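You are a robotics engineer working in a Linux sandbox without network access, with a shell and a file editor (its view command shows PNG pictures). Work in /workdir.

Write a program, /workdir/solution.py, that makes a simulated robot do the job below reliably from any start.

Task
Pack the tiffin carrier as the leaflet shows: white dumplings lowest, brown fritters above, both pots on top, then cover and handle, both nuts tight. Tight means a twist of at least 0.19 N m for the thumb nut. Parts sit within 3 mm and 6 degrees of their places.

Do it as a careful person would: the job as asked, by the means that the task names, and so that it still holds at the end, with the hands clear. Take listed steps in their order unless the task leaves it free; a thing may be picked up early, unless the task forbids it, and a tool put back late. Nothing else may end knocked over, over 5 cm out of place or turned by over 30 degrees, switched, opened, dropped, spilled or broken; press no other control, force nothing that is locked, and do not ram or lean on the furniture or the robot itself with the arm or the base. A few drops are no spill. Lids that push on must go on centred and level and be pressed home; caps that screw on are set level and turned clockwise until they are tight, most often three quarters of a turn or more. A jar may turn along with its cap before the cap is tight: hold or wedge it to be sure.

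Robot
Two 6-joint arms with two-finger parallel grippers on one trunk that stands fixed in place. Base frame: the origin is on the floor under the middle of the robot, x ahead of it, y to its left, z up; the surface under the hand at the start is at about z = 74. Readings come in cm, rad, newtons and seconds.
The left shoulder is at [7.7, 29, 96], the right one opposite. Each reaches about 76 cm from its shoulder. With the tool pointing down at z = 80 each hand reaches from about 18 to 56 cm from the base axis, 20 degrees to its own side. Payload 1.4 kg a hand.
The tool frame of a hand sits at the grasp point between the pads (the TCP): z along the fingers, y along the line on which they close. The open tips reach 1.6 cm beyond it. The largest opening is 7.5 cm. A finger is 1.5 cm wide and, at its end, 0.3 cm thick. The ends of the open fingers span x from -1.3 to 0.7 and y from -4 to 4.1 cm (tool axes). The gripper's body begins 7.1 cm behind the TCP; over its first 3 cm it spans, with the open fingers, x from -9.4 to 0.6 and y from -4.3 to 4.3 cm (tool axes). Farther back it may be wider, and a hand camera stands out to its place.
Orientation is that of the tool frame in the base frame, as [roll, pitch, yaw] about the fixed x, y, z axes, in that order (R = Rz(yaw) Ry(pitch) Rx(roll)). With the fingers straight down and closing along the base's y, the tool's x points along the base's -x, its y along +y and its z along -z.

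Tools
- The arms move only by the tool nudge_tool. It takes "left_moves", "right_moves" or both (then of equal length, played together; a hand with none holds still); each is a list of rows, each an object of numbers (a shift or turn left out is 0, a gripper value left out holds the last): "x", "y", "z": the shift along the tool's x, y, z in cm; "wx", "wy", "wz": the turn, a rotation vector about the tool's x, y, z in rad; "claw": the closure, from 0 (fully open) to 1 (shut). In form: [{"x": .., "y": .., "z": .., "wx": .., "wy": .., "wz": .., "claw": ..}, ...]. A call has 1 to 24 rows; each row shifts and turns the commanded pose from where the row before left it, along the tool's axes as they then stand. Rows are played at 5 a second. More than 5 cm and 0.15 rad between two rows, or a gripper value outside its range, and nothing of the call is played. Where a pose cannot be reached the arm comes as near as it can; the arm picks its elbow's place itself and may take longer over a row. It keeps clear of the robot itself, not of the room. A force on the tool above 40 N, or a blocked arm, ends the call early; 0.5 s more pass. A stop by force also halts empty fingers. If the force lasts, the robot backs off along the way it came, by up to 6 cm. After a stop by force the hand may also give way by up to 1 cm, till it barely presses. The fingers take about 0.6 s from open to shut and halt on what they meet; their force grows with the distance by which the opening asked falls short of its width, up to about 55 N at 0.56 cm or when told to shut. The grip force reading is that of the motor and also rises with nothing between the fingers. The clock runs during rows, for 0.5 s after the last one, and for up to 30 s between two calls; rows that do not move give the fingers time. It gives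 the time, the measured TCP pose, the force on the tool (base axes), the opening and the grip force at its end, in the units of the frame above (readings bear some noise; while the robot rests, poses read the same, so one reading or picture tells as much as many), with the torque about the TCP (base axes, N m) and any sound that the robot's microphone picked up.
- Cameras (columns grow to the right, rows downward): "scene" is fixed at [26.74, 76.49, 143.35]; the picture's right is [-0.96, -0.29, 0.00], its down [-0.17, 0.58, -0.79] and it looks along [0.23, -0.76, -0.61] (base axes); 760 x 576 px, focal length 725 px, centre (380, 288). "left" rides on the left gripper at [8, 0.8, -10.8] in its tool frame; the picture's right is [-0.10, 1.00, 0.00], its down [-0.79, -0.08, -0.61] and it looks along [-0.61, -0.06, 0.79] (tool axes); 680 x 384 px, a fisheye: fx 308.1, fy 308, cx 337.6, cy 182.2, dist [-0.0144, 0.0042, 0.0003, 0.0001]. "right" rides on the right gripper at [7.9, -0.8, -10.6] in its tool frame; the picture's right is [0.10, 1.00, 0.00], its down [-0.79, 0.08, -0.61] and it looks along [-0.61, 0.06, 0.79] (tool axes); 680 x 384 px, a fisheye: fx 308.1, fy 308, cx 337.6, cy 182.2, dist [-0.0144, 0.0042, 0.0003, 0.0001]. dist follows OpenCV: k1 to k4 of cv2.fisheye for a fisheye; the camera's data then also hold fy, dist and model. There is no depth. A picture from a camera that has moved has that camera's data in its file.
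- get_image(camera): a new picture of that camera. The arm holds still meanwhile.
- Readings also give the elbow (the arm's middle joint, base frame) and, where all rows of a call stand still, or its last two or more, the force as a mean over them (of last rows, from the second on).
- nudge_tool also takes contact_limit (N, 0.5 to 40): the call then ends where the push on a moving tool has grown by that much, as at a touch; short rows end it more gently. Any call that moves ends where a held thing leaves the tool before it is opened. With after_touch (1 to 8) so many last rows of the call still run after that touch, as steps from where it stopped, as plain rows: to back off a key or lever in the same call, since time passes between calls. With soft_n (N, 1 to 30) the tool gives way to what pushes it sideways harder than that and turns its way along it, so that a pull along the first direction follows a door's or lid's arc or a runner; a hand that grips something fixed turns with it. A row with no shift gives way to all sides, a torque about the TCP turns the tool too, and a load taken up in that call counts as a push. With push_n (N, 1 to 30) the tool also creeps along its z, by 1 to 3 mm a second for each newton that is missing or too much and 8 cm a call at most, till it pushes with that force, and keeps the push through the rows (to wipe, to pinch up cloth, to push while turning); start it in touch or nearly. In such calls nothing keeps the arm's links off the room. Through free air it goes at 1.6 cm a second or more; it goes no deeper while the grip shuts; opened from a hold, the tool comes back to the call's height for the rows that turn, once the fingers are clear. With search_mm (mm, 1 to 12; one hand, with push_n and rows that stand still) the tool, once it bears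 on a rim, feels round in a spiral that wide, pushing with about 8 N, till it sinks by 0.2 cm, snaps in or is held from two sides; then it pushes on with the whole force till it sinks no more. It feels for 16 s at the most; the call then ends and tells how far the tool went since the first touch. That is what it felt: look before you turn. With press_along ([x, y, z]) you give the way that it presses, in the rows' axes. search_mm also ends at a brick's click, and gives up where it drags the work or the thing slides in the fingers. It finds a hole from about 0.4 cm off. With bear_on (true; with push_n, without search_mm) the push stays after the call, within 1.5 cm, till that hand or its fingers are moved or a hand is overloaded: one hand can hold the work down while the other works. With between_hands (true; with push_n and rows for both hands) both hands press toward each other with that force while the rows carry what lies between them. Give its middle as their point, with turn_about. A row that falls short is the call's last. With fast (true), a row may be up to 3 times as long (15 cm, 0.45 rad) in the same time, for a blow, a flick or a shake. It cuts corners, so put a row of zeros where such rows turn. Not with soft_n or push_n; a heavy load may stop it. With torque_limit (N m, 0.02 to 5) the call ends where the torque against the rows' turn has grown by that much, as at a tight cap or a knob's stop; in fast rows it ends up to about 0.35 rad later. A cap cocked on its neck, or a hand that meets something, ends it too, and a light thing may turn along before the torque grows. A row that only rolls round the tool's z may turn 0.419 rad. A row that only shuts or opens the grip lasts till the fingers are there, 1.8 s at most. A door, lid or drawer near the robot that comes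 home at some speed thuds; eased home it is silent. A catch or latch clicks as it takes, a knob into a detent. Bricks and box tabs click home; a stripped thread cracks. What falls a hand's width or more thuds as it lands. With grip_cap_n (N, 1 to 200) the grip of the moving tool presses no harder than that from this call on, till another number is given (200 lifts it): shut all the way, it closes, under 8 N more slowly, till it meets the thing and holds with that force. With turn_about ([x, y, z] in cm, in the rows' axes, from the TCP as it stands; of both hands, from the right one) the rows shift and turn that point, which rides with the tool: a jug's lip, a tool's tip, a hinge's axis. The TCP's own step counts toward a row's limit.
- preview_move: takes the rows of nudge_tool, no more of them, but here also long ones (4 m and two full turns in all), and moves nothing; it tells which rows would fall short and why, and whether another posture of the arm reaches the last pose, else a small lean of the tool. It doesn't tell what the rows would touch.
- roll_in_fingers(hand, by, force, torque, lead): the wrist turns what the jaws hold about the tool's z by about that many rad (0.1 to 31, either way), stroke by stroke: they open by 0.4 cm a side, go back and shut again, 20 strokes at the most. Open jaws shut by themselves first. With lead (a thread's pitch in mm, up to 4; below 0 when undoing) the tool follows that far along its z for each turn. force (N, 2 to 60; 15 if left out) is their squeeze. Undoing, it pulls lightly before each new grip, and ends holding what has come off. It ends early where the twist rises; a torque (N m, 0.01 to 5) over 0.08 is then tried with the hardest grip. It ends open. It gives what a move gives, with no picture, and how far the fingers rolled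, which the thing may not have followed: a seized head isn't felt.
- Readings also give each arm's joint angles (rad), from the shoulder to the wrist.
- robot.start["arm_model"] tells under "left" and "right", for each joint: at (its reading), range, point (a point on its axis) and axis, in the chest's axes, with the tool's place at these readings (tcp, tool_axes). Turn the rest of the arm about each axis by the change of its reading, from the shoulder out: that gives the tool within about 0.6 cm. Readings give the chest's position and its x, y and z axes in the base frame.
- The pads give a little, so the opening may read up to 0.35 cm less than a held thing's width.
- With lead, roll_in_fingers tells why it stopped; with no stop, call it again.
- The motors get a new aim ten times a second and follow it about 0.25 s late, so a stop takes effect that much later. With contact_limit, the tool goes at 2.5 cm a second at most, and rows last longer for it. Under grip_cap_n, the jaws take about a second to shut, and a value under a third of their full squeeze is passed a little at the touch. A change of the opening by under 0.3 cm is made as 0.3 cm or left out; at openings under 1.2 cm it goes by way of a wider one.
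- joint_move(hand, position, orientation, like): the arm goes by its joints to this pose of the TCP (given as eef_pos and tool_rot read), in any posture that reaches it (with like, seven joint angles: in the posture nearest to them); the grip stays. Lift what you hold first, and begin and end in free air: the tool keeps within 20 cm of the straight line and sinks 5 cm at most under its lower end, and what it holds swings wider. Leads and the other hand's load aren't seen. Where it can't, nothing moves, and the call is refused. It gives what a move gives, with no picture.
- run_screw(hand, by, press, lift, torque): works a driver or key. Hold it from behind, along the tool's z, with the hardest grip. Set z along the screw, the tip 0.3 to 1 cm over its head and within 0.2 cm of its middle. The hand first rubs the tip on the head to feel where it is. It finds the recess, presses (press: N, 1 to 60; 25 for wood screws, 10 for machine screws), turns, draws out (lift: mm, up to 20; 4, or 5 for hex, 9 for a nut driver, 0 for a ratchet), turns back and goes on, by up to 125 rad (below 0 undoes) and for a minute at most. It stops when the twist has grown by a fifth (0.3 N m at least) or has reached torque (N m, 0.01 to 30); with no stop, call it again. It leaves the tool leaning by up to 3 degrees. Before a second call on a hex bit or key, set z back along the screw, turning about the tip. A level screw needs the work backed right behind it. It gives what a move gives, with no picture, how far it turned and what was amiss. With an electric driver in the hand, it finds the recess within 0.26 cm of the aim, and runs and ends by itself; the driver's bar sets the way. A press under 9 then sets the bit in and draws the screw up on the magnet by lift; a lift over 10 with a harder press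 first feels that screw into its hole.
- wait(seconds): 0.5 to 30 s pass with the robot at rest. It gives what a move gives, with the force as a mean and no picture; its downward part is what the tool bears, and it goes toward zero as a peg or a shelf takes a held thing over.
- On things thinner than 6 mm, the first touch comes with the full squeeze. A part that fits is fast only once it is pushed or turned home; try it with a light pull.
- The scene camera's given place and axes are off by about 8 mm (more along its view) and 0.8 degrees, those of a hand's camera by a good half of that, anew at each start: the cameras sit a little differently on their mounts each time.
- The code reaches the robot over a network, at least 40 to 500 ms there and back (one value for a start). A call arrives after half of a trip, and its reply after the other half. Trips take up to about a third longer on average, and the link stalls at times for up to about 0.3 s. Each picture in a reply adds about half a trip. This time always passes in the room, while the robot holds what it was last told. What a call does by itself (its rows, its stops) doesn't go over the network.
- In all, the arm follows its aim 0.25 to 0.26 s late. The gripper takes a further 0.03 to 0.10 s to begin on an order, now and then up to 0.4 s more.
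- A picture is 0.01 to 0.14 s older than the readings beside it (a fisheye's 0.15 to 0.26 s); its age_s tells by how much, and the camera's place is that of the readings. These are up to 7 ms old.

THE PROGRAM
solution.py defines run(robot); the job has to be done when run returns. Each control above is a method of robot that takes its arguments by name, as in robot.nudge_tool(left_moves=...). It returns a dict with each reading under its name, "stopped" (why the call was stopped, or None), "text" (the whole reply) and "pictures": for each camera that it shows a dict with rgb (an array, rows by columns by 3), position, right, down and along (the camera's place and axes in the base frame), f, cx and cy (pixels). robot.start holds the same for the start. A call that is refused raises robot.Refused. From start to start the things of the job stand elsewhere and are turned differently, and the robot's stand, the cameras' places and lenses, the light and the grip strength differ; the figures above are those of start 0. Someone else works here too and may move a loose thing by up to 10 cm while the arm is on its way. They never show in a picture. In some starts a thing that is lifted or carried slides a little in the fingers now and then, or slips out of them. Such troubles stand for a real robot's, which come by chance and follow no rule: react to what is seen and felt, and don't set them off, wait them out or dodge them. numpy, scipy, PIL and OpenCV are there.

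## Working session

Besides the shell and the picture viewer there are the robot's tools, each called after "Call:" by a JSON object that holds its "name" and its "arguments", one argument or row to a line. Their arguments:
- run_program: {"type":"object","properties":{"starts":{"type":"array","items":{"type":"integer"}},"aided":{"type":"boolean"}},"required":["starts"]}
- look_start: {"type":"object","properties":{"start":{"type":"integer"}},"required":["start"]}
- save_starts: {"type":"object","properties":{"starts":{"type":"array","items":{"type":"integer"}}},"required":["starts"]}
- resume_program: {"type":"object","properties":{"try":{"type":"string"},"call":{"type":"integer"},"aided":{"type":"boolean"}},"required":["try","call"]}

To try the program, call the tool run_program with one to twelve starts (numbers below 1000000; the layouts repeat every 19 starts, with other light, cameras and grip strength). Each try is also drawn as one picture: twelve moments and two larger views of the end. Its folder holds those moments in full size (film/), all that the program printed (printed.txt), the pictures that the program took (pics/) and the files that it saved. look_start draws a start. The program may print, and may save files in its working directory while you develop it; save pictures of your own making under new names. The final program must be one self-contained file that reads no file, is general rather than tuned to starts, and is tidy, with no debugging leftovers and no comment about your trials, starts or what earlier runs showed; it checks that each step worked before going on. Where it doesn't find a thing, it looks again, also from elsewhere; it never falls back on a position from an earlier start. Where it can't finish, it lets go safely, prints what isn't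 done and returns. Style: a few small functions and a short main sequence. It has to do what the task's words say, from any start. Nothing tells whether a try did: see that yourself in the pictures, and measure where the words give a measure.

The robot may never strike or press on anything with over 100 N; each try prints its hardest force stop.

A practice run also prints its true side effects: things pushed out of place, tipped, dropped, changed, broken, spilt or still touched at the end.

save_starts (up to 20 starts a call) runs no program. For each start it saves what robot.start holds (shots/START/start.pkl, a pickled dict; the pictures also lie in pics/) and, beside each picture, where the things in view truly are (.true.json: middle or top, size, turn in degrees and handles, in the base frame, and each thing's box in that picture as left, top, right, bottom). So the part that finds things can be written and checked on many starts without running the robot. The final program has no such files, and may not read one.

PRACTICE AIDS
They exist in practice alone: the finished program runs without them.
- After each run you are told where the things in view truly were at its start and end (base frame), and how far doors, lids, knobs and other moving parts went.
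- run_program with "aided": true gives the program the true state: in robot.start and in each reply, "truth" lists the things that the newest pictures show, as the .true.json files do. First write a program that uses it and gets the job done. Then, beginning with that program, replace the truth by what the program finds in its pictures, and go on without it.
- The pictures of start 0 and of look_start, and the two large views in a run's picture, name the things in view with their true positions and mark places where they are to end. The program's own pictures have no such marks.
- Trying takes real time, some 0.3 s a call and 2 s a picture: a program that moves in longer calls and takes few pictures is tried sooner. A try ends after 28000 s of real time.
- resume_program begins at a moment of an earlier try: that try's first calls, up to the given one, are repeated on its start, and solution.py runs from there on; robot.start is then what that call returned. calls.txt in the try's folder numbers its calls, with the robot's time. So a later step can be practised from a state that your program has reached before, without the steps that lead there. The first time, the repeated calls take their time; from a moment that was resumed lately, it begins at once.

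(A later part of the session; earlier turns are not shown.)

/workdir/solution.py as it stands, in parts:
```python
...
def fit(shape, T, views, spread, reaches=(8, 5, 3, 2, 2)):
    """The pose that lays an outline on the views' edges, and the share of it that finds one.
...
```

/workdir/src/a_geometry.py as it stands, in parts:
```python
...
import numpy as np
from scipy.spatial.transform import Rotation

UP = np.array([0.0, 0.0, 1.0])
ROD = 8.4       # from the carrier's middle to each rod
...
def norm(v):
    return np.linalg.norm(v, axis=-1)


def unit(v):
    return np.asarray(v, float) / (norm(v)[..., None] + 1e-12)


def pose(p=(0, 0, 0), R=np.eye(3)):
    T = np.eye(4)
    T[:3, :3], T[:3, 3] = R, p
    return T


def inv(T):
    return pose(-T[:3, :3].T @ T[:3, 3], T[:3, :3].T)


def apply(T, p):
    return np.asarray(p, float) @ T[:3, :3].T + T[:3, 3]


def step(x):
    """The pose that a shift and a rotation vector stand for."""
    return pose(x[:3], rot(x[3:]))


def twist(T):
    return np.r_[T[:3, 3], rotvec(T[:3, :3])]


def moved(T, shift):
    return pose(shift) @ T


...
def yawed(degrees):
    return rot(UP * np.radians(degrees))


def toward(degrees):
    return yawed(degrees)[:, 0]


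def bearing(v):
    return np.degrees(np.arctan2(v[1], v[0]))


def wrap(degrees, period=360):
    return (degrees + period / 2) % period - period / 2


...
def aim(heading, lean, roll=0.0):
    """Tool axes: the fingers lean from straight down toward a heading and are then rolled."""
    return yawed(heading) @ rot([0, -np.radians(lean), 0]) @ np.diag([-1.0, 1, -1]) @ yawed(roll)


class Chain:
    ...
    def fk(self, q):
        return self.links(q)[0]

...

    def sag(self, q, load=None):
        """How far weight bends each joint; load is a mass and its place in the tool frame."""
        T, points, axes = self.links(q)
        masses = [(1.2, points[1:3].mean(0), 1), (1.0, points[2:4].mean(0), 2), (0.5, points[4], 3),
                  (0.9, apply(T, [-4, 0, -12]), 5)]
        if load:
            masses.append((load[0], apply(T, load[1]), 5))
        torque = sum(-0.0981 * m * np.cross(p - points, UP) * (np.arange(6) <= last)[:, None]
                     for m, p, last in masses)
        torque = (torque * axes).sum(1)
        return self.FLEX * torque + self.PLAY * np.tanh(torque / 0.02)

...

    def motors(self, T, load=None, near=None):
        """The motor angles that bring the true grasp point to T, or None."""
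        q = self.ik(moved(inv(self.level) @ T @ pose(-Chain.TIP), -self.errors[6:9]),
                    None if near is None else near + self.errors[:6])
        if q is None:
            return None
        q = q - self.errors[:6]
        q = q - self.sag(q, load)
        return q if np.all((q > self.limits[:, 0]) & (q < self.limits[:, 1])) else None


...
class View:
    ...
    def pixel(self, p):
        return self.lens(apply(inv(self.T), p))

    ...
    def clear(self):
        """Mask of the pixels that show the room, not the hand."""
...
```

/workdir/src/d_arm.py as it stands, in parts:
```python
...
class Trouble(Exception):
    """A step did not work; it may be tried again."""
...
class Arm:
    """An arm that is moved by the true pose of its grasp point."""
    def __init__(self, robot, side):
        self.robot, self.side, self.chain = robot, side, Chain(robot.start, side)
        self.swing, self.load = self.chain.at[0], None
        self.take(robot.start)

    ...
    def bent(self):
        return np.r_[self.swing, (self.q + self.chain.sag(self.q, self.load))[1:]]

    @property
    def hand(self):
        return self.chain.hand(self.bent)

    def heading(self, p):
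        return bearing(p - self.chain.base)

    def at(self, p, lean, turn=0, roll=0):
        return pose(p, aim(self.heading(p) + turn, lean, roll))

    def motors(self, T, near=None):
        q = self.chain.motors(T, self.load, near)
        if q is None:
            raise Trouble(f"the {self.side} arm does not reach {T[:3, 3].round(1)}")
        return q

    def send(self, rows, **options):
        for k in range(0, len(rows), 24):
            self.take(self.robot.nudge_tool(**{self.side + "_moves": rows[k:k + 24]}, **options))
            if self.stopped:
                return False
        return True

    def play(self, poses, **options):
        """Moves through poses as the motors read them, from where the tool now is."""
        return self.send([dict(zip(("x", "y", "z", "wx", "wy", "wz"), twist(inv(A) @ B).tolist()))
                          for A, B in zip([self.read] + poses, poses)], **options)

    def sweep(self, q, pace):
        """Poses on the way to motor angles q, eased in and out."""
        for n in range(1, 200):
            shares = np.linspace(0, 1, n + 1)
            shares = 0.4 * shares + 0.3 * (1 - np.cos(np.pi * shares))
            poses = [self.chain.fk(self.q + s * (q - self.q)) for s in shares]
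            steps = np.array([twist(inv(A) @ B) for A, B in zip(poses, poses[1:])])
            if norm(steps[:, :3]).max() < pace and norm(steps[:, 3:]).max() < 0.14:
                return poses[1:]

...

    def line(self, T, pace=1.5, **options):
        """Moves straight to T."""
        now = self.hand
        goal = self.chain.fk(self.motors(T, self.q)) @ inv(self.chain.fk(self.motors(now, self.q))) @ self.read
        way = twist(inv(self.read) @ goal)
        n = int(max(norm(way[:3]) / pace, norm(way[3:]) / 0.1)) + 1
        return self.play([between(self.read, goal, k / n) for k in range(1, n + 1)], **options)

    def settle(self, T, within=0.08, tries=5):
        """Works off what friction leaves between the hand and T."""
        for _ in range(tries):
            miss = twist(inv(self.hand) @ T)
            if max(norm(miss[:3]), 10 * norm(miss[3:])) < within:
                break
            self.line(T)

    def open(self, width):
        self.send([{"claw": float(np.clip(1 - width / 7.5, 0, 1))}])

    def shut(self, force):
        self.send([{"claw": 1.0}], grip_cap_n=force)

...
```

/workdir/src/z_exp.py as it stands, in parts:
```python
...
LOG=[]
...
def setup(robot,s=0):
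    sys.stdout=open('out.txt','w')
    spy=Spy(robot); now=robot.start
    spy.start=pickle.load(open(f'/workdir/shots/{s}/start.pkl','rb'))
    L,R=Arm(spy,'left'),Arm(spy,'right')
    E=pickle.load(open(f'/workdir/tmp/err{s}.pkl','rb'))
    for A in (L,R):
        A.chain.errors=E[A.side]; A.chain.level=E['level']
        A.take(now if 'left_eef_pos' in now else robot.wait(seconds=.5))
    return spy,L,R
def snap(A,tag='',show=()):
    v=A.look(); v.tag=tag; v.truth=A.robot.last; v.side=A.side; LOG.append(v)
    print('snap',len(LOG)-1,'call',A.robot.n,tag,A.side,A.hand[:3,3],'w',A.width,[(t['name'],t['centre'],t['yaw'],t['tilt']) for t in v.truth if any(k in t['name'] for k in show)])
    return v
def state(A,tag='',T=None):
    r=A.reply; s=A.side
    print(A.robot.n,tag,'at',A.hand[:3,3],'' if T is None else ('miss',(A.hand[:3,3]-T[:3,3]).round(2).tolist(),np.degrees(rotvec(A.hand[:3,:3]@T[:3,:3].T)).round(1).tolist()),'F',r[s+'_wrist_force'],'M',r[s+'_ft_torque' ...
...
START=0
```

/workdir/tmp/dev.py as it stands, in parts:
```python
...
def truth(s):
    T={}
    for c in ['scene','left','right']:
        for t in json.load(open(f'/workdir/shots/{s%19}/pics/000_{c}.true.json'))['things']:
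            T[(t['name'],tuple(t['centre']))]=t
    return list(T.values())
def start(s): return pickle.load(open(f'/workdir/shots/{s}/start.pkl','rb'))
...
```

View /workdir/tmp/sheet.png

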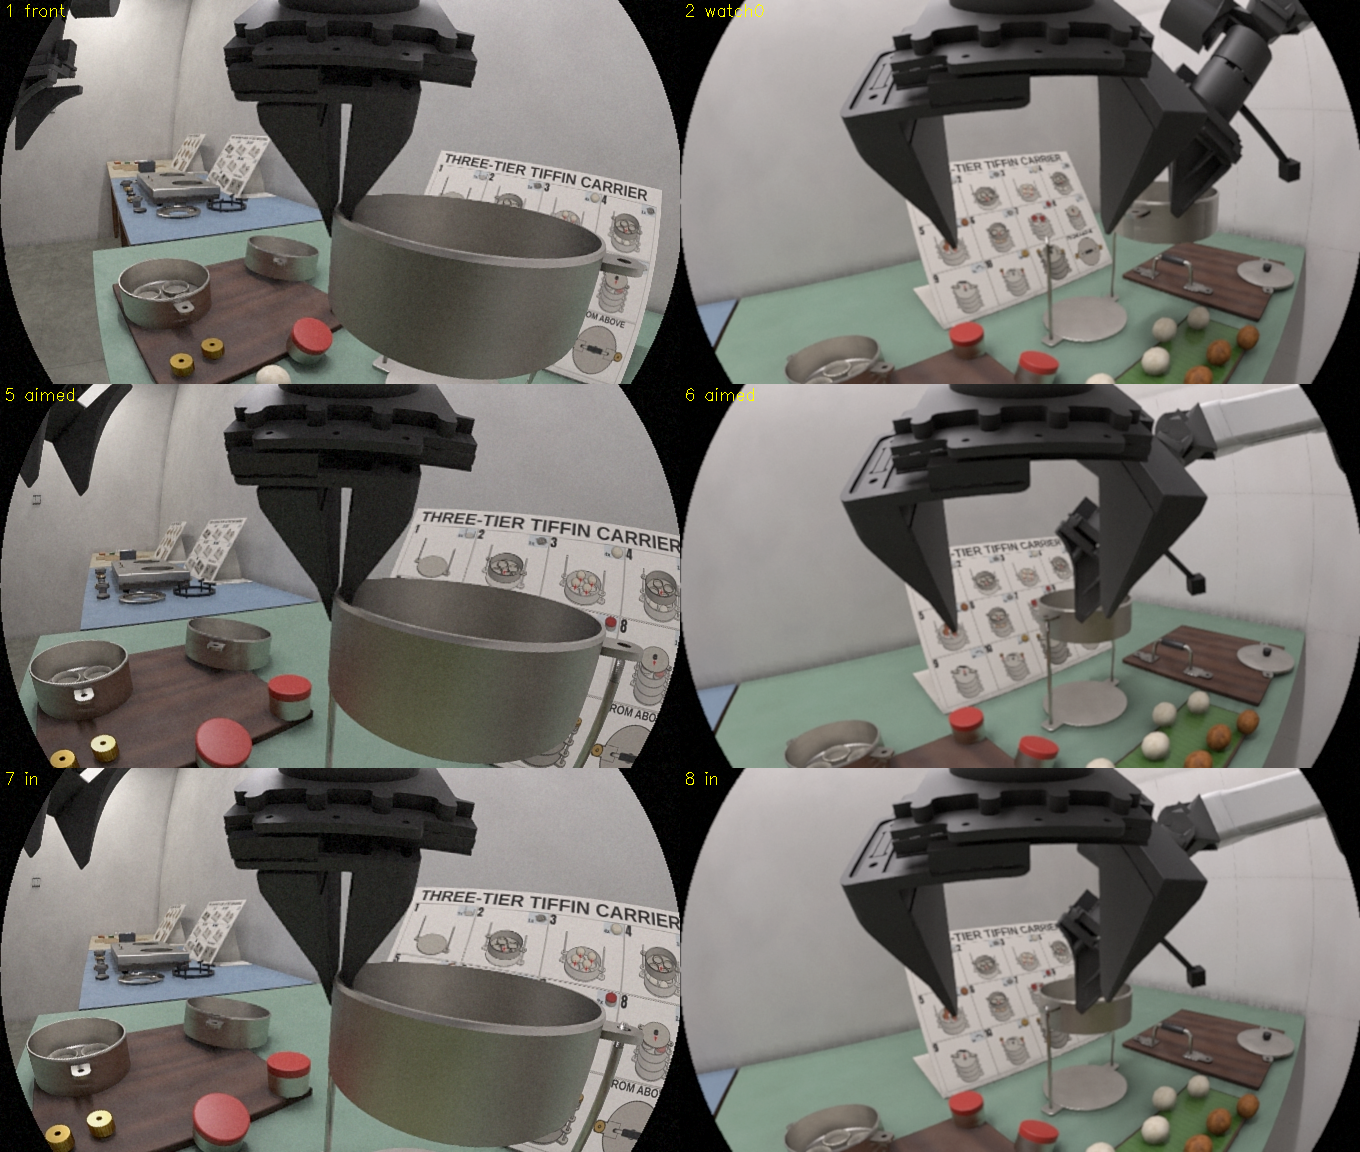

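```bash
cd /workdir; cat > src/e_plan.py <<'E'


# ---------------------------------------------------------------- the things and how to hold them

TURNS = np.array([pose(R=yawed(a)) for a in range(0, 360, 5)])
LEANS = range(12, 53, 4)
CORNER = np.array([0.6, 0, 1.6])        # the lowest corner of a leaning finger, in the tool frame


def round_grips(low):
    """Grips across an upright cylinder, with the fingers down to a height: by heading and lean."""
    return TURNS[:, None] @ np.array([pose([0, 0, low], aim(0, lean)) @ pose(-CORNER) for lean in LEANS])


def wall_grips():
    return TURNS[:, None] @ np.array([pose([6.88, 0, 2.5], aim(side, lean)) @ pose(-CORNER)
                                      for side in (-90, 90) for lean in LEANS])


def bar_grips():
    def grip(heading, lean, side):
        z = aim(heading, lean)[:, 2]
        y = side * unit(np.cross(z, [1, 0, 0]))
        return pose([0, 0, 4.7], np.c_[np.cross(y, z), y, z]) @ pose([0.6, 0, -0.3])
    return np.array([[grip(a, lean, side) for side in (-1, 1) for lean in LEANS] for a in range(0, 360, 5)])


class Kind:
    """What all things of one sort have in common."""

    def __init__(self, name, outline, height, grips, width, force, lugged):
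        self.name, self.outline, self.height, self.grips = name, outline, height, grips
        self.width, self.force, self.lugged = width, force, lugged
        eyes = [[0, 1, 99.0]] + [60 * toward(a) + [0, 0, 5] for a in (0, 90, 180, 270)]
        cloud = np.concatenate([outline(np.array(eye))[:, :3] for eye in eyes])
        self.cloud = cloud[np.unique((cloud / 0.35).round(), axis=0, return_index=True)[1]]


CARRIER = Kind("carrier", carrier_outline, 17.1, None, 0, 0, True)
FOUR = Kind("four-well tier", tier_outline, 4.55, wall_grips(), 0.2, 200, True)
TWO = Kind("two-well tier", tier_outline, 4.55, wall_grips(), 0.2, 200, True)
COVER = Kind("cover", cover_outline, 2.3, round_grips(1.35), 2.1, 200, True)
HANDLE = Kind("handle", handle_outline, 5.5, bar_grips(), 1.45, 200, True)
DUMPLING = Kind("dumpling", ball_outline, 3.3, round_grips(0.8), 3.4, 3, False)
FRITTER = Kind("fritter", ball_outline, 3.3, round_grips(0.8), 3.4, 3, False)
POT = Kind("pot", pot_outline, 3.6, round_grips(2.4), 4.85, 30, False)
NUT = Kind("nut", nut_outline, 1.6, round_grips(0.5), 2.55, 200, False)


class Thing:
    def __init__(self, kind, T):
        self.kind, self.T, self.packed = kind, T, False

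    @property
    def cloud(self):
        return apply(self.T, self.kind.cloud)


def strain(arm, T):
    """The cost of tool poses: it grows toward the arm's limits and is infinite beyond them."""
    chain = arm.chain
    T = inv(chain.level) @ T
    z = T[..., :3, 2]
    wrist = (T @ [-4.4, 0, -16.5, 1])[..., :3] - chain.base - chain.errors[6:9]
    out = unit(wrist * [1, 1, 0])
    side = np.cross(UP, out)
    ahead = unit(np.cross(z, side))
    down = np.cross(side, ahead)
    fourth = wrist - 7.37 * down - 2.0 * out - 4.1 * UP
    span = norm(fourth)
    forearm = np.arctan2(fourth[..., 2], (fourth * out).sum(-1)) - np.arccos(np.minimum((span - 62 / span) / 50.4, 1))
    pitch = np.degrees(forearm - np.arctan2(down[..., 2], (down * out).sum(-1))) - 13.7
    roll = np.degrees(np.arccos(np.clip(-(T[..., :3, 0] * ahead).sum(-1), -1, 1)))
    yaw = np.degrees(np.arcsin(np.clip((z * side).sum(-1), -1, 1)))
    loads = np.array([np.maximum(span - 42, 0) / 8.7, np.maximum(30 - span, 0) / 12, pitch / 82, yaw / 68, roll / 110]) ** 4
    return np.where(loads.max(0) < 1, loads.sum(0), np.inf)


def hand_room(arm, T, points, opening=None):
    """The least distance of points from the hand at T; without an opening the fingers don't count."""
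    x, y, z = apply(inv(T), points).T
    y = abs(y)
    lens = apply(arm.chain.camera @ step(arm.chain.errors[9:]), [0, 0, -1])
    room = np.minimum(np.max([x - 0.6, -9.4 - x, y - 4.5, z + 7.1, -22 - z], 0), norm(points - apply(T, lens)) - 1.9)
    if opening is not None:
        thick = np.interp(z, [-7.1, -3.4, -0.9, 1.6], [2.4, 1.75, 0.7, 0.3])
        room = np.minimum(room, np.max([z - 1.6, -7.1 - z, x - 0.6, 0.84 * (0.646 * z - 1.81 - x),
                                        opening / 2 - y, y - opening / 2 - thick], 0))
    return min(room.min(initial=9), apply(T, lens)[2] - 1.9 - 75.3)


def grip_costs(arm, kind, T, obstacles, opening, rises=(0, 4)):
    """The cost of each grip on a thing at T, for a hand that comes and leaves from above."""
    hands = T @ kind.grips
    cost = sum(strain(arm, pose(UP * rise) @ hands) for rise in rises) / len(rises)
    near, own = obstacles[norm(obstacles - T[:3, 3]) < 27], apply(T, kind.cloud)
    for k in map(tuple, np.argwhere(np.isfinite(cost))):
        room = min([hand_room(arm, moved(hands[k], UP * rise), near, opening) for rise in rises]
                   + [hand_room(arm, hands[k], own)])
        cost[k] += 0.25 / room if room > 0.05 else np.inf
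    if kind.outline is tier_outline:
        cost[abs(wrap(np.arange(0, 360, 5), 180)) < 24] = np.inf
    return cost + 0.5 * (1 + kind.grips[..., 2, 2])


def alike(kind, cost):
    """For each grip, the least cost among the grips that are the same on this thing."""
    if not kind.lugged:
        return np.broadcast_to(cost.min(0), cost.shape)
    twin = np.roll(cost, 36, 0)
    return np.minimum(cost, np.roll(twin, len(LEANS), 1) if kind is HANDLE else twin)
E
cat > tmp/t19.py <<'E'
exec(open('tmp/dev.py').read())
class Rb: pass
def arms(s):
    r=Rb(); r.start=start(s); return Arm(r,'left'),Arm(r,'right')
KN={'four':FOUR,'two-':TWO,'rice':DUMPLING,'unni':FRITTER,'chut':POT,'carrier c':COVER,'carry':HANDLE,'tiff':CARRIER,'thumb':NUT}
def things(s):
    out=[]
    for t in truth(s):
        k=[v for n,v in KN.items() if t['name'].startswith(n)][0]
        out.append(Thing(k,pose(t['centre'],yawed(t['yaw']))@pose([0,0,-t['size'][2]/2])))
    return out
if __name__=='__main__' and not globals().get('LIB'):
  L,R=arms(0); rng=np.random.default_rng(0)
  for i in range(12):
    T=R.at(rng.uniform([25,-50,78],[65,10,100]),rng.uniform(0,60),rng.uniform(-70,70),rng.uniform(-60,60)); q=R.chain.motors(T)
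    print(strain(R,T).round(2),None if q is None else np.degrees(q).round())
  for s in range(19):
    Th=things(s); C=[t for t in Th if t.kind is CARRIER][0]; out=[]; t0=time.time()
    for kind,z in((TWO,.6),(TWO,9.7),(COVER,14.25),(HANDLE,14.65)):
        p=[t for t in Th if t.kind is kind]
        if not p: out.append('?'); continue
        p=p[0]; obs=np.concatenate([t.cloud for t in Th if t is not p and (z<1 or t.kind in(CARRIER,TWO,COVER,HANDLE))])
        top=17.1-(3.33 if kind is TWO else 0)+1-z
        put=alike(kind,grip_costs(R,kind,C.T@pose([0,0,z]),obs,kind.width+1,(0,top/2,top))); get=grip_costs(R,kind,p.T,obs,kind.width+2)
        k=np.unravel_index(put.argmin(),put.shape); tot=put+get; j=np.unravel_index(tot.argmin(),put.shape)
        out.append(f'{kind.name[:5]} put {put.min():.1f} n{np.isfinite(put).sum()//2} a{k[0]*5} l{LEANS[k[1]%11]} get {get.min():.1f} both {tot.min():.1f} l{LEANS[j[1]%11]}')
    print(s,' | '.join(out),round(time.time()-t0,1))
E
python tmp/t19.py
```

```text
0.41 [-6. 58. 61. 59. 89.  5.]
0.73 [ 20.  22. 114.   1.  48. -96.]
inf None
0.01 [  9.  27. 118.  28.  87.  -7.]
0.04 [ -7.   4. 113.   9.  59.  -3.]
0.0 [  6.  30. 118. -12.  89. -24.]
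inf [ 42.  51.  30.  77.  87. -29.]
0.12 [ 10.  16. 126.  -6. 127.  48.]
1.09 [  55.   12.   97.   61.   79. -103.]
0.11 [ -1.   7. 132.   8. 128.  -9.]
0.07 [-10.  17. 135.  -4. 107.  47.]
0.44 [50. 48. 63. 62. 88. 30.]
0 two-w put 0.4 n54 a40 l44 get 0.3 both 0.7 l48 | two-w put 0.3 n60 a35 l48 get 0.3 both 0.6 l48 | cover put 0.3 n34 a100 l52 get 0.1 both 0.8 l48 | handl put 0.5 n122 a90 l52 get 0.1 both 1.2 l52 0.3
1 two-w put 0.3 n109 a145 l44 get 0.3 both 1.1 l52 | two-w put 0.2 n126 a145 l44 get 0.3 both 1.1 l52 | cover put 0.2 n76 a85 l48 get 0.1 both 0.6 l44 | handl put 0.5 n224 a100 l44 get 0.1 both 0.9 l40 0.4
2 two-w put 0.3 n132 a55 l40 get 0.1 both 0.4 l36 | two-w put 0.2 n200 a55 l40 get 0.1 both 0.4 l36 | cover put 0.2 n109 a115 l44 get 0.1 both 0.8 l40 | handl put 0.3 n107 a125 l40 get 0.1 both 0.7 l40 0.5
3 two-w put 0.2 n256 a55 l32 get 0.1 both 0.6 l40 | two-w put 0.2 n421 a40 l32 get 0.1 both 0.4 l28 | cover put 0.2 n290 a105 l36 get 0.1 both 0.3 l28 | handl put 0.3 n521 a90 l36 get 0.1 both 0.5 l28 0.9
4 two-w put 0.2 n251 a50 l32 get 0.2 both 0.4 l36 | two-w put 0.2 n407 a40 l32 get 0.2 both 0.4 l36 | cover put 0.2 n286 a100 l36 get 0.1 both 0.3 l32 | handl put 0.3 n585 a80 l36 get 0.1 both 0.6 l28 0.8
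5 two-w put 0.2 n178 a45 l36 get 0.2 both 0.5 l40 | two-w put 0.2 n252 a40 l36 get 0.2 both 0.4 l36 | cover put 0.2 n144 a110 l40 get 0.1 both 0.4 l36 | handl put 0.3 n326 a95 l40 get 0.2 both 0.9 l48 0.7
6 two-w put 0.4 n43 a45 l48 get 0.3 both 1.1 l52 | two-w put 0.3 n49 a35 l52 get 0.3 both 1.0 l52 | cover put 0.4 n24 a105 l52 get 0.1 both 1.0 l52 | handl put 0.5 n103 a100 l52 get 0.1 both 1.4 l52 0.3
7 two-w put 0.2 n241 a55 l32 get 0.2 both 0.4 l32 | two-w put 0.2 n397 a40 l32 get 0.2 both 0.4 l36 | cover put 0.2 n264 a105 l36 get 0.1 both 0.4 l28 | handl put 0.3 n485 a95 l36 get 0.1 both 0.6 l28 0.8
8 two-w put 0.4 n45 a35 l48 get 0.8 both 1.8 l52 | two-w put 0.3 n48 a35 l52 get 0.8 both 1.4 l52 | cover put 0.4 n22 a105 l52 get 0.1 both 0.9 l52 | handl put 0.5 n93 a100 l52 get 0.1 both 1.0 l48 0.2
9 two-w put 0.2 n156 a50 l36 get 0.1 both 0.4 l36 | two-w put 0.2 n241 a50 l36 get 0.1 both 0.4 l36 | cover put 0.2 n132 a110 l40 get 0.1 both 0.5 l40 | handl put 0.3 n251 a105 l40 get 0.1 both 1.3 l52 0.6
10 two-w put 0.3 n104 a50 l44 get 0.4 both 1.6 l52 | two-w put 0.2 n124 a45 l44 get 0.4 both 1.5 l52 | cover put 0.2 n68 a115 l48 get 0.1 both 0.6 l48 | handl put 0.4 n170 a115 l44 get 0.1 both 0.7 l48 0.3
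11 two-w put 0.3 n69 a40 l44 get 0.4 both 1.0 l52 | two-w put 0.3 n83 a30 l48 get 0.4 both 0.9 l52 | cover put 0.3 n47 a105 l52 get 0.1 both 0.6 l48 | handl put 0.5 n157 a95 l48 get 0.1 both 0.9 l48 0.3
12 two-w put 0.3 n66 a30 l44 get 0.5 both 1.3 l48 | two-w put 0.3 n79 a35 l48 get 0.5 both 0.9 l52 | cover put 0.3 n42 a105 l52 get 0.1 both 0.6 l48 | handl put 0.5 n150 a95 l48 get 0.1 both 0.9 l48 0.3
13 two-w put 0.2 n177 a55 l32 get 0.1 both 0.6 l36 | two-w put 0.2 n294 a40 l36 get 0.1 both 0.4 l36 | cover put 0.2 n161 a110 l40 get 0.1 both 0.6 l32 | handl put 0.3 n333 a105 l36 get 0.1 both 0.8 l44 0.8
14 two-w put 0.2 n220 a55 l32 get 0.2 both 0.6 l44 | two-w put 0.2 n368 a40 l32 get 0.2 both 0.5 l36 | cover put 0.2 n230 a105 l36 get 0.1 both 0.4 l32 | handl put 0.3 n409 a100 l36 get 0.1 both 0.5 l32 0.7
15 two-w put 0.2 n209 a55 l32 get 0.1 both 0.8 l44 | two-w put 0.2 n373 a55 l32 get 0.1 both 0.7 l36 | cover put 0.2 n222 a115 l36 get 0.1 both 0.4 l32 | handl put 0.2 n207 a115 l36 get 0.1 both 0.5 l36 0.8
16 two-w put 0.3 n163 a45 l36 get 0.2 both 0.9 l48 | two-w put 0.2 n211 a40 l36 get 0.2 both 0.8 l48 | cover put 0.2 n119 a110 l44 get 0.1 both 0.4 l40 | handl put 0.3 n297 a95 l40 get 0.1 both 0.7 l36 0.5
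17 two-w put 0.3 n96 a55 l44 get 0.1 both 0.8 l44 | two-w put 0.2 n120 a45 l44 get 0.1 both 0.7 l44 | cover put 0.2 n66 a115 l48 get 0.1 both 0.7 l44 | handl put 0.4 n168 a115 l44 get 0.1 both 0.7 l44 0.5
18 two-w put 0.2 n182 a55 l32 get 0.2 both 0.4 l36 | two-w put 0.2 n306 a50 l36 get 0.2 both 0.4 l36 | cover put 0.2 n163 a115 l40 get 0.1 both 0.4 l36 | handl put 0.2 n159 a120 l36 get 0.1 both 0.4 l36 0.6
```

```bash
cd /workdir; python - <<'E'
s=open('src/e_plan.py').read()
a=s.index('class Thing:'); b=s.index('def strain(')
s=s[:a]+'''class Thing:
    """A thing of the job. It lies free, or it rides on a holder: an arm or the carrier."""

    def __init__(self, kind, T):
        self.kind = kind
        self.put(T)

    def put(self, T, holder=None):
        self.holder, self.local = holder, inv(holder.T) @ T if holder else T

    @property
    def T(self):
        return self.holder.T @ self.local if self.holder else self.local

    @property
    def cloud(self):
        return apply(self.T, self.kind.cloud)


# ---------------------------------------------------------------- choosing grips

HAND = np.array([(x, y, z) for x in np.linspace(-9.4, 0.6, 5) for y in (-4.5, 0, 4.5) for z in range(-22, -6, 3)]
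                + [(x * (2.8 - z), y, z) for x in (0, -0.65) for y in (-2, 2) for z in (-4, -1.5, 1.5)] + [(8.5, 0, -11.5)])


'''+s[b:]
s=s.replace("return cost + 0.5 * (1 + kind.grips[..., 2, 2])","return cost + 1 + kind.grips[..., 2, 2]")
s+='''

def best(cost):
    return np.unravel_index(cost.argmin(), cost.shape)


def meeting(scene, kind, give, take):
    """The left hand's grip, the right hand's, and where in the air a tier goes from one to the other."""
    grips = kind.grips.reshape(-1, 4, 4)
    give, take = give.ravel(), take.ravel()
    lefts, rights = (np.argsort(cost)[:min(150, np.isfinite(cost).sum())] for cost in (give, take))
    if not len(lefts) or not len(rights):
        return None
    middle = scene.carrier.T[:3, 3]
    spots = [(x, y, 83) for x in (30, 35, 40) for y in (-4, 4, 12) if norm(middle[:2] - (x, y)) > 23]
    places = np.array([pose(spot) @ turn for spot in spots for turn in TURNS[::2]])
    hands = [places @ grips[k, None] for k in (lefts, rights)]
    left, right = (strain(arm, T) + np.where((T @ [0, 0, -20, 1])[..., 1] * side > 8, 0, np.inf)
                   for arm, T, side in zip((scene.left, scene.right), hands, (1, -1)))
    cost = left[:, None] + right + (give[lefts, None] + take[rights])[..., None]
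    least = cost.min(2)
    for i, j in zip(*np.unravel_index(least.argsort(None)[:np.isfinite(least).sum()], least.shape)):
        G, H = grips[lefts[i]], grips[rights[j]]
        if norm(G[:3, 3] - H[:3, 3]) > 9 and hand_room(scene.left, G, apply(H, HAND), 2, -99) > 3.5:
            return least[i, j], G, H, places[cost[i, j].argmin()]
'''
s=s.replace("def hand_room(arm, T, points, opening=None):","def hand_room(arm, T, points, opening=None, ground=75.3):").replace("- 1.9 - 75.3)","- 1.9 - ground)")
open('src/e_plan.py','w').write(s)
s=open('src/d_arm.py').read()
s=s.replace("def hand(self):","def T(self):").replace("now = self.hand","now = self.T").replace("inv(self.hand)","inv(self.T)")
a=s.index('    def sweep('); b=s.index('    def line(')
s=s[:a]+'''    def sweep(self, stops, pace):
        """Poses on the way through motor angles, eased in and out."""
        stops = np.array([self.q] + stops)
        ends = [self.chain.fk(q) for q in stops]
        way = np.cumsum([0] + [norm(twist(inv(A) @ B) * [1, 1, 1, 25, 25, 25]) + 1e-6 for A, B in zip(ends, ends[1:])])
        for n in range(int(way[-1] / pace) + 1, 999):
            shares = np.linspace(0, 1, n + 1)
            shares = way[-1] * (0.5 * shares + 0.25 * (1 - np.cos(np.pi * shares)))
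            poses = [self.chain.fk(q) for q in np.array([np.interp(shares, way, q) for q in stops.T]).T]
            steps = np.array([twist(inv(A) @ B) for A, B in zip(poses, poses[1:])])
            if norm(steps[:, :3]).max() < pace and norm(steps[:, 3:]).max() < 0.14:
                return poses[1:]

    def go(self, *stops, pace=4.5):
        self.play(self.sweep([self.motors(T) for T in stops], pace))

'''+s[b:]
s=s.replace('''            if self.stopped:
                return False
        return True
''','''            if self.stopped:
                raise Trouble(self.stopped)
''').replace("        return self.send([dict","        self.send([dict").replace("                          for A, B in zip([self.read]","                   for A, B in zip([self.read]").replace("        return self.play([between","        self.play([between")
s=s.replace(", self.load)",")").replace("self.chain.motors(T, self.load, near)","self.chain.motors(T, near)").replace("self.swing, self.load = self.chain.at[0], None","self.swing = self.chain.at[0]")
open('src/d_arm.py','w').write(s)
s=open('src/a_geometry.py').read()
s=s.replace('''def sag(self, q, load=None):
        """How far weight bends each joint; load is a mass and its place in the tool frame."""''','''def sag(self, q):
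        """How far the arm's weight bends each joint."""''').replace('''        if load:
            masses.append((load[0], apply(T, load[1]), 5))
''','').replace("def motors(self, T, load=None, near=None)","def motors(self, T, near=None)").replace("self.sag(q, load)","self.sag(q)")
open('src/a_geometry.py','w').write(s)
s=open('src/z_exp.py').read().replace("A.hand","A.T"); open('src/z_exp.py','w').write(s)
E
cat > src/g_act.py <<'E'


# ---------------------------------------------------------------- getting about

TIPS = 17.1     # height of the rods' tips over the carrier's foot


class Scene:
    """The two arms and the things of the job."""

    def __init__(self, robot):
        self.left, self.right = Arm(robot, "left"), Arm(robot, "right")
        self.things, self.carrier, self.leaflet = [], None, np.zeros((0, 3))

    def other(self, arm):
        return self.left if arm is self.right else self.right

    def held(self, arm):
        return next((t for t in self.things if t.holder is arm), None)

    def obstacles(self, but=None):
        return np.concatenate([self.leaflet] + [t.cloud for t in self.things if t is not but])


def travel(scene, arm, T):
    """Takes the hand, and what it holds, to T by a way that keeps clear."""
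    load = scene.held(arm)
    obstacles = np.r_[scene.obstacles(load), apply(scene.other(arm).T, HAND)]
    tree = cKDTree(obstacles)

    def room(hand):
        near = obstacles[tree.query_ball_point(apply(hand, [0, 0, -8]), 20)]
        cloud = apply(hand @ load.local, load.kind.cloud[::3]) if load else hand[None, :3, 3]
        return min(hand_room(arm, hand, near, arm.width), tree.query(cloud)[0].min(), cloud[:, 2].min() - 75.2)

    def lifted(hand, rise, back):
        return moved(hand, rise * UP - back * toward(arm.heading(hand[:3, 3])))

    ways, enough = [], min(2.5, 0.9 * room(arm.T), 0.9 * room(T))
    for rise, back in ((0, 0), (4, 0), (4, 5), (8, 0), (8, 6), (13, 4), (13, 12), (4, 14), (18, 16)):
        for stops in ([lifted(arm.T, rise, back)], [lifted(T, rise, back)],
                      [lifted(arm.T, rise, back), lifted(T, rise, back)]) if rise else ([],):
            angles = [arm.chain.motors(stop) for stop in stops] + [arm.motors(T)]
            if all(q is not None for q in angles):
                path = [arm.chain.hand(q) for a, b in zip([arm.q] + angles, angles) for q in np.linspace(a, b, 14)[1:]]
                ways.append((min(map(room, path[:-1])), stops))
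                if ways[-1][0] >= enough:
                    return arm.go(*stops, T, pace=3 if load else 4.5)
    arm.go(*max(ways, key=lambda way: way[0])[1], T, pace=3)


def park(scene, arm):
    travel(scene, arm, arm.at([30, 1.1 * arm.chain.base[1], 100], 15))


def watch(scene):
    """Sets the left hand's camera on the carrier, across the right one's line of sight."""
    spot = scene.carrier.T[:3, 3] + 30 * toward(125) + 26 * UP
    T = pose(spot, aim(-52, 40))
    if norm(scene.left.T[:3, 3] - spot) > 3:
        travel(scene, scene.left, T)


def lower(arm, T, within=0.1):
    """Comes down onto T from straight above."""
    arm.line(moved(T, 1.5 * UP))
    arm.settle(moved(T, 1.2 * UP), 0.15, 2)
    arm.line(moved(T, 0.4 * UP))
    arm.settle(T, within, 4)


# ---------------------------------------------------------------- handling

def refit(thing, views, spread, least=0.45, reaches=(8, 5, 3, 2, 2)):
    T, share = fit(thing.kind.outline, thing.T, views, spread, reaches)
    print('   refit',thing.kind.name,T[:3,3],'by',twist(inv(thing.T)@T)*[1,1,1,57,57,57],round(share,2))
    if share < least:
        raise Trouble(f"the {thing.kind.name} is not where it was expected")
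    thing.put(T, thing.holder)


def gape(kind):
    return min(kind.width + (2.4 if kind.lugged else 1.6), 7.5)


def check_hold(arm, part):
    """Finds how a part sits in the hand."""
    if abs(arm.width - part.kind.width) > (0.12 if part.kind.width < 1 else 0.45):
        raise Trouble(f"the {part.kind.name} is not in the hand")
    spread = [0.3, 0.3, 0.3, 4, 4, 6] if part.kind.lugged else [0.12, 0.12, 0.12, 3, 3, 0.1]
    refit(part, [arm.look()], spread, reaches=(14, 9, 5, 3, 2, 2))


def pick(scene, arm, part, grip):
    arm.open(gape(part.kind))
    travel(scene, arm, moved(part.T @ grip @ pose([0, 0, -2]), 4 * UP))
    refit(part, [arm.look()], [0.3, 0.3, 0.15, 1, 1, 2])
    lower(arm, part.T @ grip)
    arm.shut(part.kind.force)
    giver = part.holder
    part.put(arm.T @ inv(grip), arm)
    if giver:
        giver.open(2.4)
        giver.line(moved(giver.T @ pose([0, 0, -3]), 3 * UP))
    else:
        arm.line(moved(arm.T, 4 * UP))
    check_hold(arm, part)


def let_go(scene, arm, part, holder=None):
    arm.open(max(part.kind.width + 0.8, 1.4))
    part.put(part.T, holder)
    arm.line(moved(arm.T, 3.5 * UP))


def align(scene, part):
    """Measures the rods against the part that hangs over them, with both cameras."""
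    own, side = scene.right.look(), scene.left.look()
    refit(part, [own], [0.2, 0.2, 0.2, 2, 2, 2], reaches=(6, 4, 2, 2))
    seen, share = fit(part.kind.outline, part.T, [side], [0.3, 0.3, 0.3, 0.1, 0.1, 0.1], (5, 3, 2, 2))
    side.T = moved(side.T, part.T[:3, 3] - seen[:3, 3])
    T, share2 = fit(rods_outline, scene.carrier.T, [own, side], [0.3, 0.3, 0.01, 0.05, 0.05, 1], (5, 3, 2, 2))
    print('   align: side off',seen[:3,3]-part.T[:3,3],round(share,2),'carrier by',T[:3,3]-scene.carrier.T[:3,3],round(share2,2))
    scene.carrier.put(T)


def thread(scene, part, seat):
    """Slides a part's lugs down the rods, till it sits at a height over the carrier's foot."""
    arm, carrier = scene.right, scene.carrier
    top = TIPS - part.kind.under

    def hand(height):
        options = [carrier.T @ pose(height * UP) @ turn @ inv(part.local) for turn in TURNS[::36]]
        return min(options, key=lambda T: strain(arm, moved(T, -5 * toward(arm.heading(T[:3, 3])))))

    def holes():
        return (apply(inv(carrier.T) @ part.T, [[ROD, 0, 0], [-ROD, 0, 0]]) * np.sign(carrier.T[:3, 0] @ part.T[:3, 0]) ** np.array([1, 1, 0])
                - [[ROD, 0, top], [-ROD, 0, top]])

    front = -carrier.T[:3, 1] * np.sign(carrier.T[0, 1])
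    travel(scene, arm, moved(hand(top + 2.5), 10 * front))
    check_hold(arm, part)
    arm.line(moved(hand(top + 1.5), 2 * front))
    arm.line(hand(top + 0.9))
    for attempt in range(5):
        arm.settle(hand(top + 0.6), 0.15, 3)
        align(scene, part)
        print('   holes',holes().round(2).tolist())
        arm.line(hand(top + 0.4))
        arm.settle(hand(top + 0.25), 0.07, 4)
        for depth in (0.05, 0.15, 0.4, 0.7, 0.9):
            arm.line(hand(top - depth))
            print('   holes',holes().round(2).tolist())
            if holes()[:, 2].max() + depth > 0.55:
                break
        align(scene, part)
        print('   holes after',holes().round(2).tolist())
        if holes()[:, 2].max() < -0.35:
            break
        arm.line(hand(top + 1))
    else:
        raise Trouble(f"the {part.kind.name} does not go onto the rods")
    for height in np.linspace(top - 1, seat + 0.5, int((top - seat) / 2.5) + 2)[1:]:
        arm.line(hand(height))
        print('   holes',holes().round(2).tolist())
    arm.settle(hand(seat + 0.05), 0.15, 3)
    let_go(scene, arm, part, carrier)
E
python - <<'E'
s=open('/workdir/src/e_plan.py').read()
s=s.replace("def __init__(self, name, outline, height, grips, width, force, lugged):","def __init__(self, name, outline, height, grips, width, force, under=None):").replace("self.width, self.force, self.lugged = width, force, lugged","self.width, self.force, self.under, self.lugged = width, force, under, under is not None")
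s=s.replace("None, 0, 0, True","None, 0, 0, 0").replace("0.2, 200, True","0.2, 200, 3.33").replace("200, True","200, 0").replace(", False)",")")
open('/workdir/src/e_plan.py','w').write(s)
s=open('/workdir/src/a_geometry.py').read().replace("from scipy.spatial.transform","from scipy.spatial import cKDTree\nfrom scipy.spatial.transform"); open('/workdir/src/a_geometry.py','w').write(s)
s=open('/workdir/src/z_exp.py').read()
s=s.replace("    return spy,L,R\n","    return spy,L,R\nKN={'four':FOUR,'two-':TWO,'rice':DUMPLING,'unni':FRITTER,'chut':POT,'carrier c':COVER,'carry':HANDLE,'tiff':CARRIER,'thumb':NUT}\n"+'''def true_things(s):
    import json
    T={}
    for c in ['scene','left','right']:
        for t in json.load(open(f'/workdir/shots/{s%19}/pics/000_{c}.true.json'))['things']: T[(t['name'],tuple(t['centre']))]=t
    return [Thing([v for n,v in KN.items() if t['name'].startswith(n)][0],pose(t['centre'],yawed(t['yaw']))@pose([0,0,-t['size'][2]/2])) for t in T.values()]
_look=Arm.look
def look(A):
    v=_look(A); v.tag=sys._getframe(1).f_code.co_name; v.truth=A.robot.last; v.side=A.side; LOG.append(v)
    print('snap',len(LOG)-1,'call',A.robot.n,v.tag,A.side,A.T[:3,3],'w',A.width,[(t['name'][:9],t['centre'],t['yaw'],t['tilt']) for t in v.truth if any(k in t['name'] for k in SHOW) and norm(np.array(t['centre'])-A.T[:3,3])<NEAR])
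    return v
Arm.look=look; SHOW=['']; NEAR=13
def keep(scene,name='scene.pkl'):
    T=scene.things; code=lambda h: None if h is None else h.side if isinstance(h,Arm) else T.index(h)
    pickle.dump([(t.kind.name,t.local,code(t.holder)) for t in T],open(name,'wb')); print('KEPT',name,'at call',scene.left.robot.n)
def scene_of(L,R,name=None):
    sc=Scene.__new__(Scene); sc.left,sc.right,sc.leaflet=L,R,np.zeros((0,3)); K={k.name:k for k in KN.values()}
    if name:
        D=pickle.load(open('/workdir/runs/'+name,'rb')); sc.things=[Thing(K[n],T) for n,T,h in D]
        for t,(n,T,h) in zip(sc.things,D): t.holder=None if h is None else getattr(sc,h) if isinstance(h,str) else sc.things[h]
    else: sc.things=true_things(START)
    sc.carrier=[t for t in sc.things if t.kind is CARRIER][0]; return sc
''')
a=s.index('def snap('); b=s.index('def state('); s=s[:a]+s[b:]
open('/workdir/src/z_exp.py','w').write(s)
E
cat > tmp/x7.py <<'E'
def lugged(sc,part,seat):
    L,R=sc.left,sc.right; kind=part.kind; top=TIPS-kind.under+1-seat; t0=time.time()
    put=alike(kind,grip_costs(R,kind,sc.carrier.T@pose(seat*UP),sc.obstacles(part),kind.width+1.2,(0,top/2,top)))
    both_=put+grip_costs(R,kind,part.T,sc.obstacles(part),gape(kind))
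    if np.isfinite(both_.min()):
        print('direct',both_.min(),best(both_)); pick(sc,R,part,kind.grips[best(both_)])
    else:
        c,G,H,M=meeting(sc,kind,grip_costs(L,kind,part.T,sc.obstacles(part),gape(kind)),put); print('meet',c,G[:3,3],H[:3,3],M[:3,3],bearing(M[:3,0]),np.degrees(np.arccos(-G[2,2])),np.degrees(np.arccos(-H[2,2])),time.time()-t0)
        pick(sc,L,part,G); travel(sc,L,M@inv(part.local)); check_hold(L,part); pick(sc,R,part,H)
    watch(sc); thread(sc,part,seat); R.look(); L.look()
def main(robot,L,R):
    sc=scene_of(L,R)
    part=min([t for t in sc.things if t.kind is FOUR],key=lambda t:t.T[0,3])
    lugged(sc,part,.6); keep(sc)
E
cat src/[a-y]_*.py src/z_exp.py tmp/x7.py > solution.py; python -c "exec(open('solution.py').read())"
```

```text
(no output)
```

Call:
{"name": "run_program", "arguments": {
  "starts": [0],
  "aided": true
}}

```text
start 0: the program ran to its end; ended at 14 s after 13 calls; force stops 0; side effects: none; picture: runs/009_start0/film.png
truly, at the start (base frame, cm): tiffin carrier middle [65.3, -10.2, 82.5], turned -83.0 degrees; four-well tier middle [70.2, 28.3, 77.4], turned -128.0 degrees; rice dumpling middle [50.7, 2.0, 76.4], turned 171.0 degrees; rice dumpling middle [48.7, -6.4, 76.4], turned -90.0 degrees; rice dumpling middle [51.7, -13.1, 76.4], turned 3.0 degrees; rice dumpling middle [48.7, -19.2, 76.4], turned -90.0 degrees; four-well tier middle [46.2, 24.5, 77.5], turned -86.0 degrees; unniyappam fritter middle [39.7, 1.5, 76.4], turned 55.0 degrees; unniyappam fritter middle [42.3, -6.4, 76.4], turned -90.0 degrees; unniyappam fritter middle [42.3, -12.8, 76.4], turned -90.0 degrees; unniyappam fritter middle [39.7, -18.2, 76.4], turned 85.0 degrees; two-well tier middle [67.1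, -50.5, 77.5], turned -131.0 degrees; chutney pot middle [68.8, 9.4, 77.0], turned -74.0 degrees; chutney pot middle [58.3, 5.4, 76.5], turned -28.0 degrees; carrier cover middle [42.8, -45.3, 76.4], turned 105.0 degrees; carrying handle middle [60.1, -30.3, 78.0], turned 0.0 degrees
truly, at the end (base frame, cm): tiffin carrier middle [65.3, -10.2, 82.5], turned -83.0 degrees; four-well tier middle [70.2, 28.3, 77.4], turned -128.0 degrees; rice dumpling middle [50.7, 2.0, 76.4], turned 171.0 degrees; rice dumpling middle [48.7, -6.4, 76.4], turned -90.0 degrees; rice dumpling middle [51.7, -13.1, 76.4], turned 3.0 degrees; rice dumpling middle [48.7, -19.2, 76.4], turned -90.0 degrees; four-well tier middle [46.2, 24.5, 77.5], turned -86.0 degrees; unniyappam fritter middle [39.7, 1.5, 76.4], turned 55.0 degrees; unniyappam fritter middle [42.3, -6.4, 76.4], turned -90.0 degrees; unniyappam fritter middle [42.3, -12.8, 76.4], turned -90.0 degrees; unniyappam fritter middle [39.7, -18.2, 76.4], turned 85.0 degrees; two-well tier middle [67.1, -50.5, 77.5], turned -131.0 degrees; chutney pot middle [68.8, 9.4, 77.0], turned -74.0 degrees; chutney pot middle [58.3, 5.4, 76.5], turned -28.0 degrees; carrier cover middle [42.8, -45.3, 76.4], turned 105.0 degrees; carrying handle middle [60.1, -30.3, 78.0], turned 0.0 degrees
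```

```bash
cd /workdir; cat runs/009_start0/out.txt
```

```text
direct 1.2819424501085201 (np.int64(48), np.int64(10))
    2 right hand out of reach, approached as far as the arm can: row 14 (row 14: the arm would meet the other arm; short by 1.1 cm and 0.035 rad)
snap 0 call 3 pick right [44.49  4.35 89.87] w 2.56 []
   refit four-well tier [46.39 24.52 75.06] by [-0.01  0.19 -0.14 -0.11 -0.4  -0.06] 0.84
    4 right hand out of reach, approached as far as the arm can: row 1 (row 1: the arm would meet the other arm; short by 1.6 cm and 0.035 rad)
    5 right hand out of reach, approached as far as the arm can: row 1 (row 1: the arm would meet the other arm; short by 1.5 cm and 0.035 rad)
    6 right hand out of reach, approached as far as the arm can: row 1 (row 1: the arm would meet the other arm; short by 1.4 cm and 0.035 rad)
    7 right hand out of reach, approached as far as the arm can: row 1 (row 1: the arm would meet the other arm; short by 1.5 cm and 0.035 rad)
    8 right hand out of reach, approached as far as the arm can: row 1 (row 1: the arm would meet the other arm; short by 1.4 cm and 0.035 rad)
    9 right hand out of reach, approached as far as the arm can: row 1 (row 1: the arm would meet the other arm; short by 1.5 cm and 0.035 rad)
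    10 right hand out of reach, approached as far as the arm can: row 1 (row 1: the arm would meet the other arm; short by 1.6 cm and 0.035 rad)
    11 right hand out of reach, approached as far as the arm can: row 1 (row 1: the arm would meet the other arm; short by 1.5 cm and 0.035 rad)
    13 right hand out of reach, approached as far as the arm can: row 1 (row 1: the arm would meet the other arm; short by 0.8 cm and 0.0 rad)
Traceback (most recent call last):
  File "solution.py", line 974, in run
    try: main(*setup(robot,START))
         ~~~~^^^^^^^^^^^^^^^^^^^^^
  File "solution.py", line 992, in main
    lugged(sc,part,.6); keep(sc)
    ~~~~~~^^^^^^^^^^^^
  File "solution.py", line 984, in lugged
    print('direct',both_.min(),best(both_)); pick(sc,R,part,kind.grips[best(both_)])
                                             ~~~~^^^^^^^^^^^^^^^^^^^^^^^^^^^^^^^^^^^
  File "solution.py", line 857, in pick
    check_hold(arm, part)
    ~~~~~~~~~~^^^^^^^^^^^
  File "solution.py", line 839, in check_hold
    raise Trouble(f"the {part.kind.name} is not in the hand")
<run_path>.Trouble: the four-well tier is not in the hand
```

```bash
cd /workdir; python - <<'E'
s=open('src/g_act.py').read()
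s=s.replace("arm.at([30, 1.1 * arm.chain.base[1], 100], 15))","arm.at([24, 1.45 * arm.chain.base[1], 100], 15))\n\n\ndef make_way(scene, arm, T):\n    \"\"\"Parks the other arm if it is near T or beyond it.\"\"\"\n    other = scene.other(arm)\n    if not scene.held(other) and (other.T[1, 3] - T[1, 3]) * np.sign(other.chain.base[1]) < 18:\n        park(scene, other)")
s=s.replace("    arm.open(gape(part.kind))\n","    make_way(scene, arm, part.T @ grip)\n    arm.open(gape(part.kind))\n")
open('src/g_act.py','w').write(s)
s=open('src/d_arm.py').read()
s=s.replace('''            if self.stopped:
                raise Trouble(self.stopped)
''','''            if self.stopped or "out of reach" in self.reply["text"]:
                raise Trouble(self.stopped or f"the {self.side} arm fell short")
''')
open('src/d_arm.py','w').write(s)
E
cat src/[a-y]_*.py src/z_exp.py tmp/x7.py > solution.py
```

```text
(no output)
```

Call:
{"name": "run_program", "arguments": {
  "starts": [0],
  "aided": true
}}

```text
start 0: the program ran to its end; ended at 17 s after 13 calls; force stops 0; side effects: carrier tier is still touched; picture: runs/010_start0/film.png
truly, at the start (base frame, cm): tiffin carrier middle [65.3, -10.2, 82.5], turned -83.0 degrees; four-well tier middle [70.2, 28.3, 77.4], turned -128.0 degrees; rice dumpling middle [50.7, 2.0, 76.4], turned 171.0 degrees; rice dumpling middle [48.7, -6.4, 76.4], turned -90.0 degrees; rice dumpling middle [51.7, -13.1, 76.4], turned 3.0 degrees; rice dumpling middle [48.7, -19.2, 76.4], turned -90.0 degrees; four-well tier middle [46.2, 24.5, 77.5], turned -86.0 degrees; unniyappam fritter middle [39.7, 1.5, 76.4], turned 55.0 degrees; unniyappam fritter middle [42.3, -6.4, 76.4], turned -90.0 degrees; unniyappam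 fritter middle [42.3, -12.8, 76.4], turned -90.0 degrees; unniyappam fritter middle [39.7, -18.2, 76.4], turned 85.0 degrees; two-well tier middle [67.1, -50.5, 77.5], turned -131.0 degrees; chutney pot middle [68.8, 9.4, 77.0], turned -74.0 degrees; chutney pot middle [58.3, 5.4, 76.5], turned -28.0 degrees; carrier cover middle [42.8, -45.3, 76.4], turned 105.0 degrees; carrying handle middle [60.1, -30.3, 78.0], turned 0.0 degrees
truly, at the end (base frame, cm): tiffin carrier middle [65.3, -10.2, 82.5], turned -83.0 degrees; four-well tier middle [70.2, 28.3, 77.4], turned -128.0 degrees; rice dumpling middle [50.7, 2.0, 76.4], turned 171.0 degrees; rice dumpling middle [48.7, -6.4, 76.4], turned -90.0 degrees; rice dumpling middle [51.7, -13.1, 76.4], turned 3.0 degrees; rice dumpling middle [48.7, -19.2, 76.4], turned -90.0 degrees; four-well tier middle [45.2, 22.9, 79.1], turned -91.0 degrees; unniyappam fritter middle [39.7, 1.5, 76.4], turned 55.0 degrees; unniyappam fritter middle [42.3, -6.4, 76.4], turned -90.0 degrees; unniyappam fritter middle [42.3, -12.8, 76.4], turned -90.0 degrees; unniyappam fritter middle [39.7, -18.2, 76.4], turned 85.0 degrees; two-well tier middle [67.1, -50.5, 77.5], turned -131.0 degrees; chutney pot middle [68.8, 9.4, 77.0], turned -74.0 degrees; chutney pot middle [58.3, 5.4, 76.5], turned -28.0 degrees; carrier cover middle [42.8, -45.3, 76.4], turned 105.0 degrees; carrying handle middle [60.1, -30.3, 78.0], turned 0.0 degrees
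```

```bash
cd /workdir; cat runs/010_start0/out.txt
```

```text
direct 1.2819424501085201 (np.int64(48), np.int64(10))
snap 0 call 4 pick right [38.99 25.05 84.64] w 2.62 [('four-well', [46.2, 24.5, 77.5], -86.0, 0)]
   refit four-well tier [46.34 24.52 75.04] by [-0.01  0.15 -0.16  0.21 -0.2   0.66] 0.95
Traceback (most recent call last):
  File "solution.py", line 982, in run
    try: main(*setup(robot,START))
         ~~~~^^^^^^^^^^^^^^^^^^^^^
  File "solution.py", line 1000, in main
    lugged(sc,part,.6); keep(sc)
    ~~~~~~^^^^^^^^^^^^
  File "solution.py", line 992, in lugged
    print('direct',both_.min(),best(both_)); pick(sc,R,part,kind.grips[best(both_)])
                                             ~~~~^^^^^^^^^^^^^^^^^^^^^^^^^^^^^^^^^^^
  File "solution.py", line 865, in pick
    check_hold(arm, part)
    ~~~~~~~~~~^^^^^^^^^^^
  File "solution.py", line 846, in check_hold
    raise Trouble(f"the {part.kind.name} is not in the hand")
<run_path>.Trouble: the four-well tier is not in the hand
```

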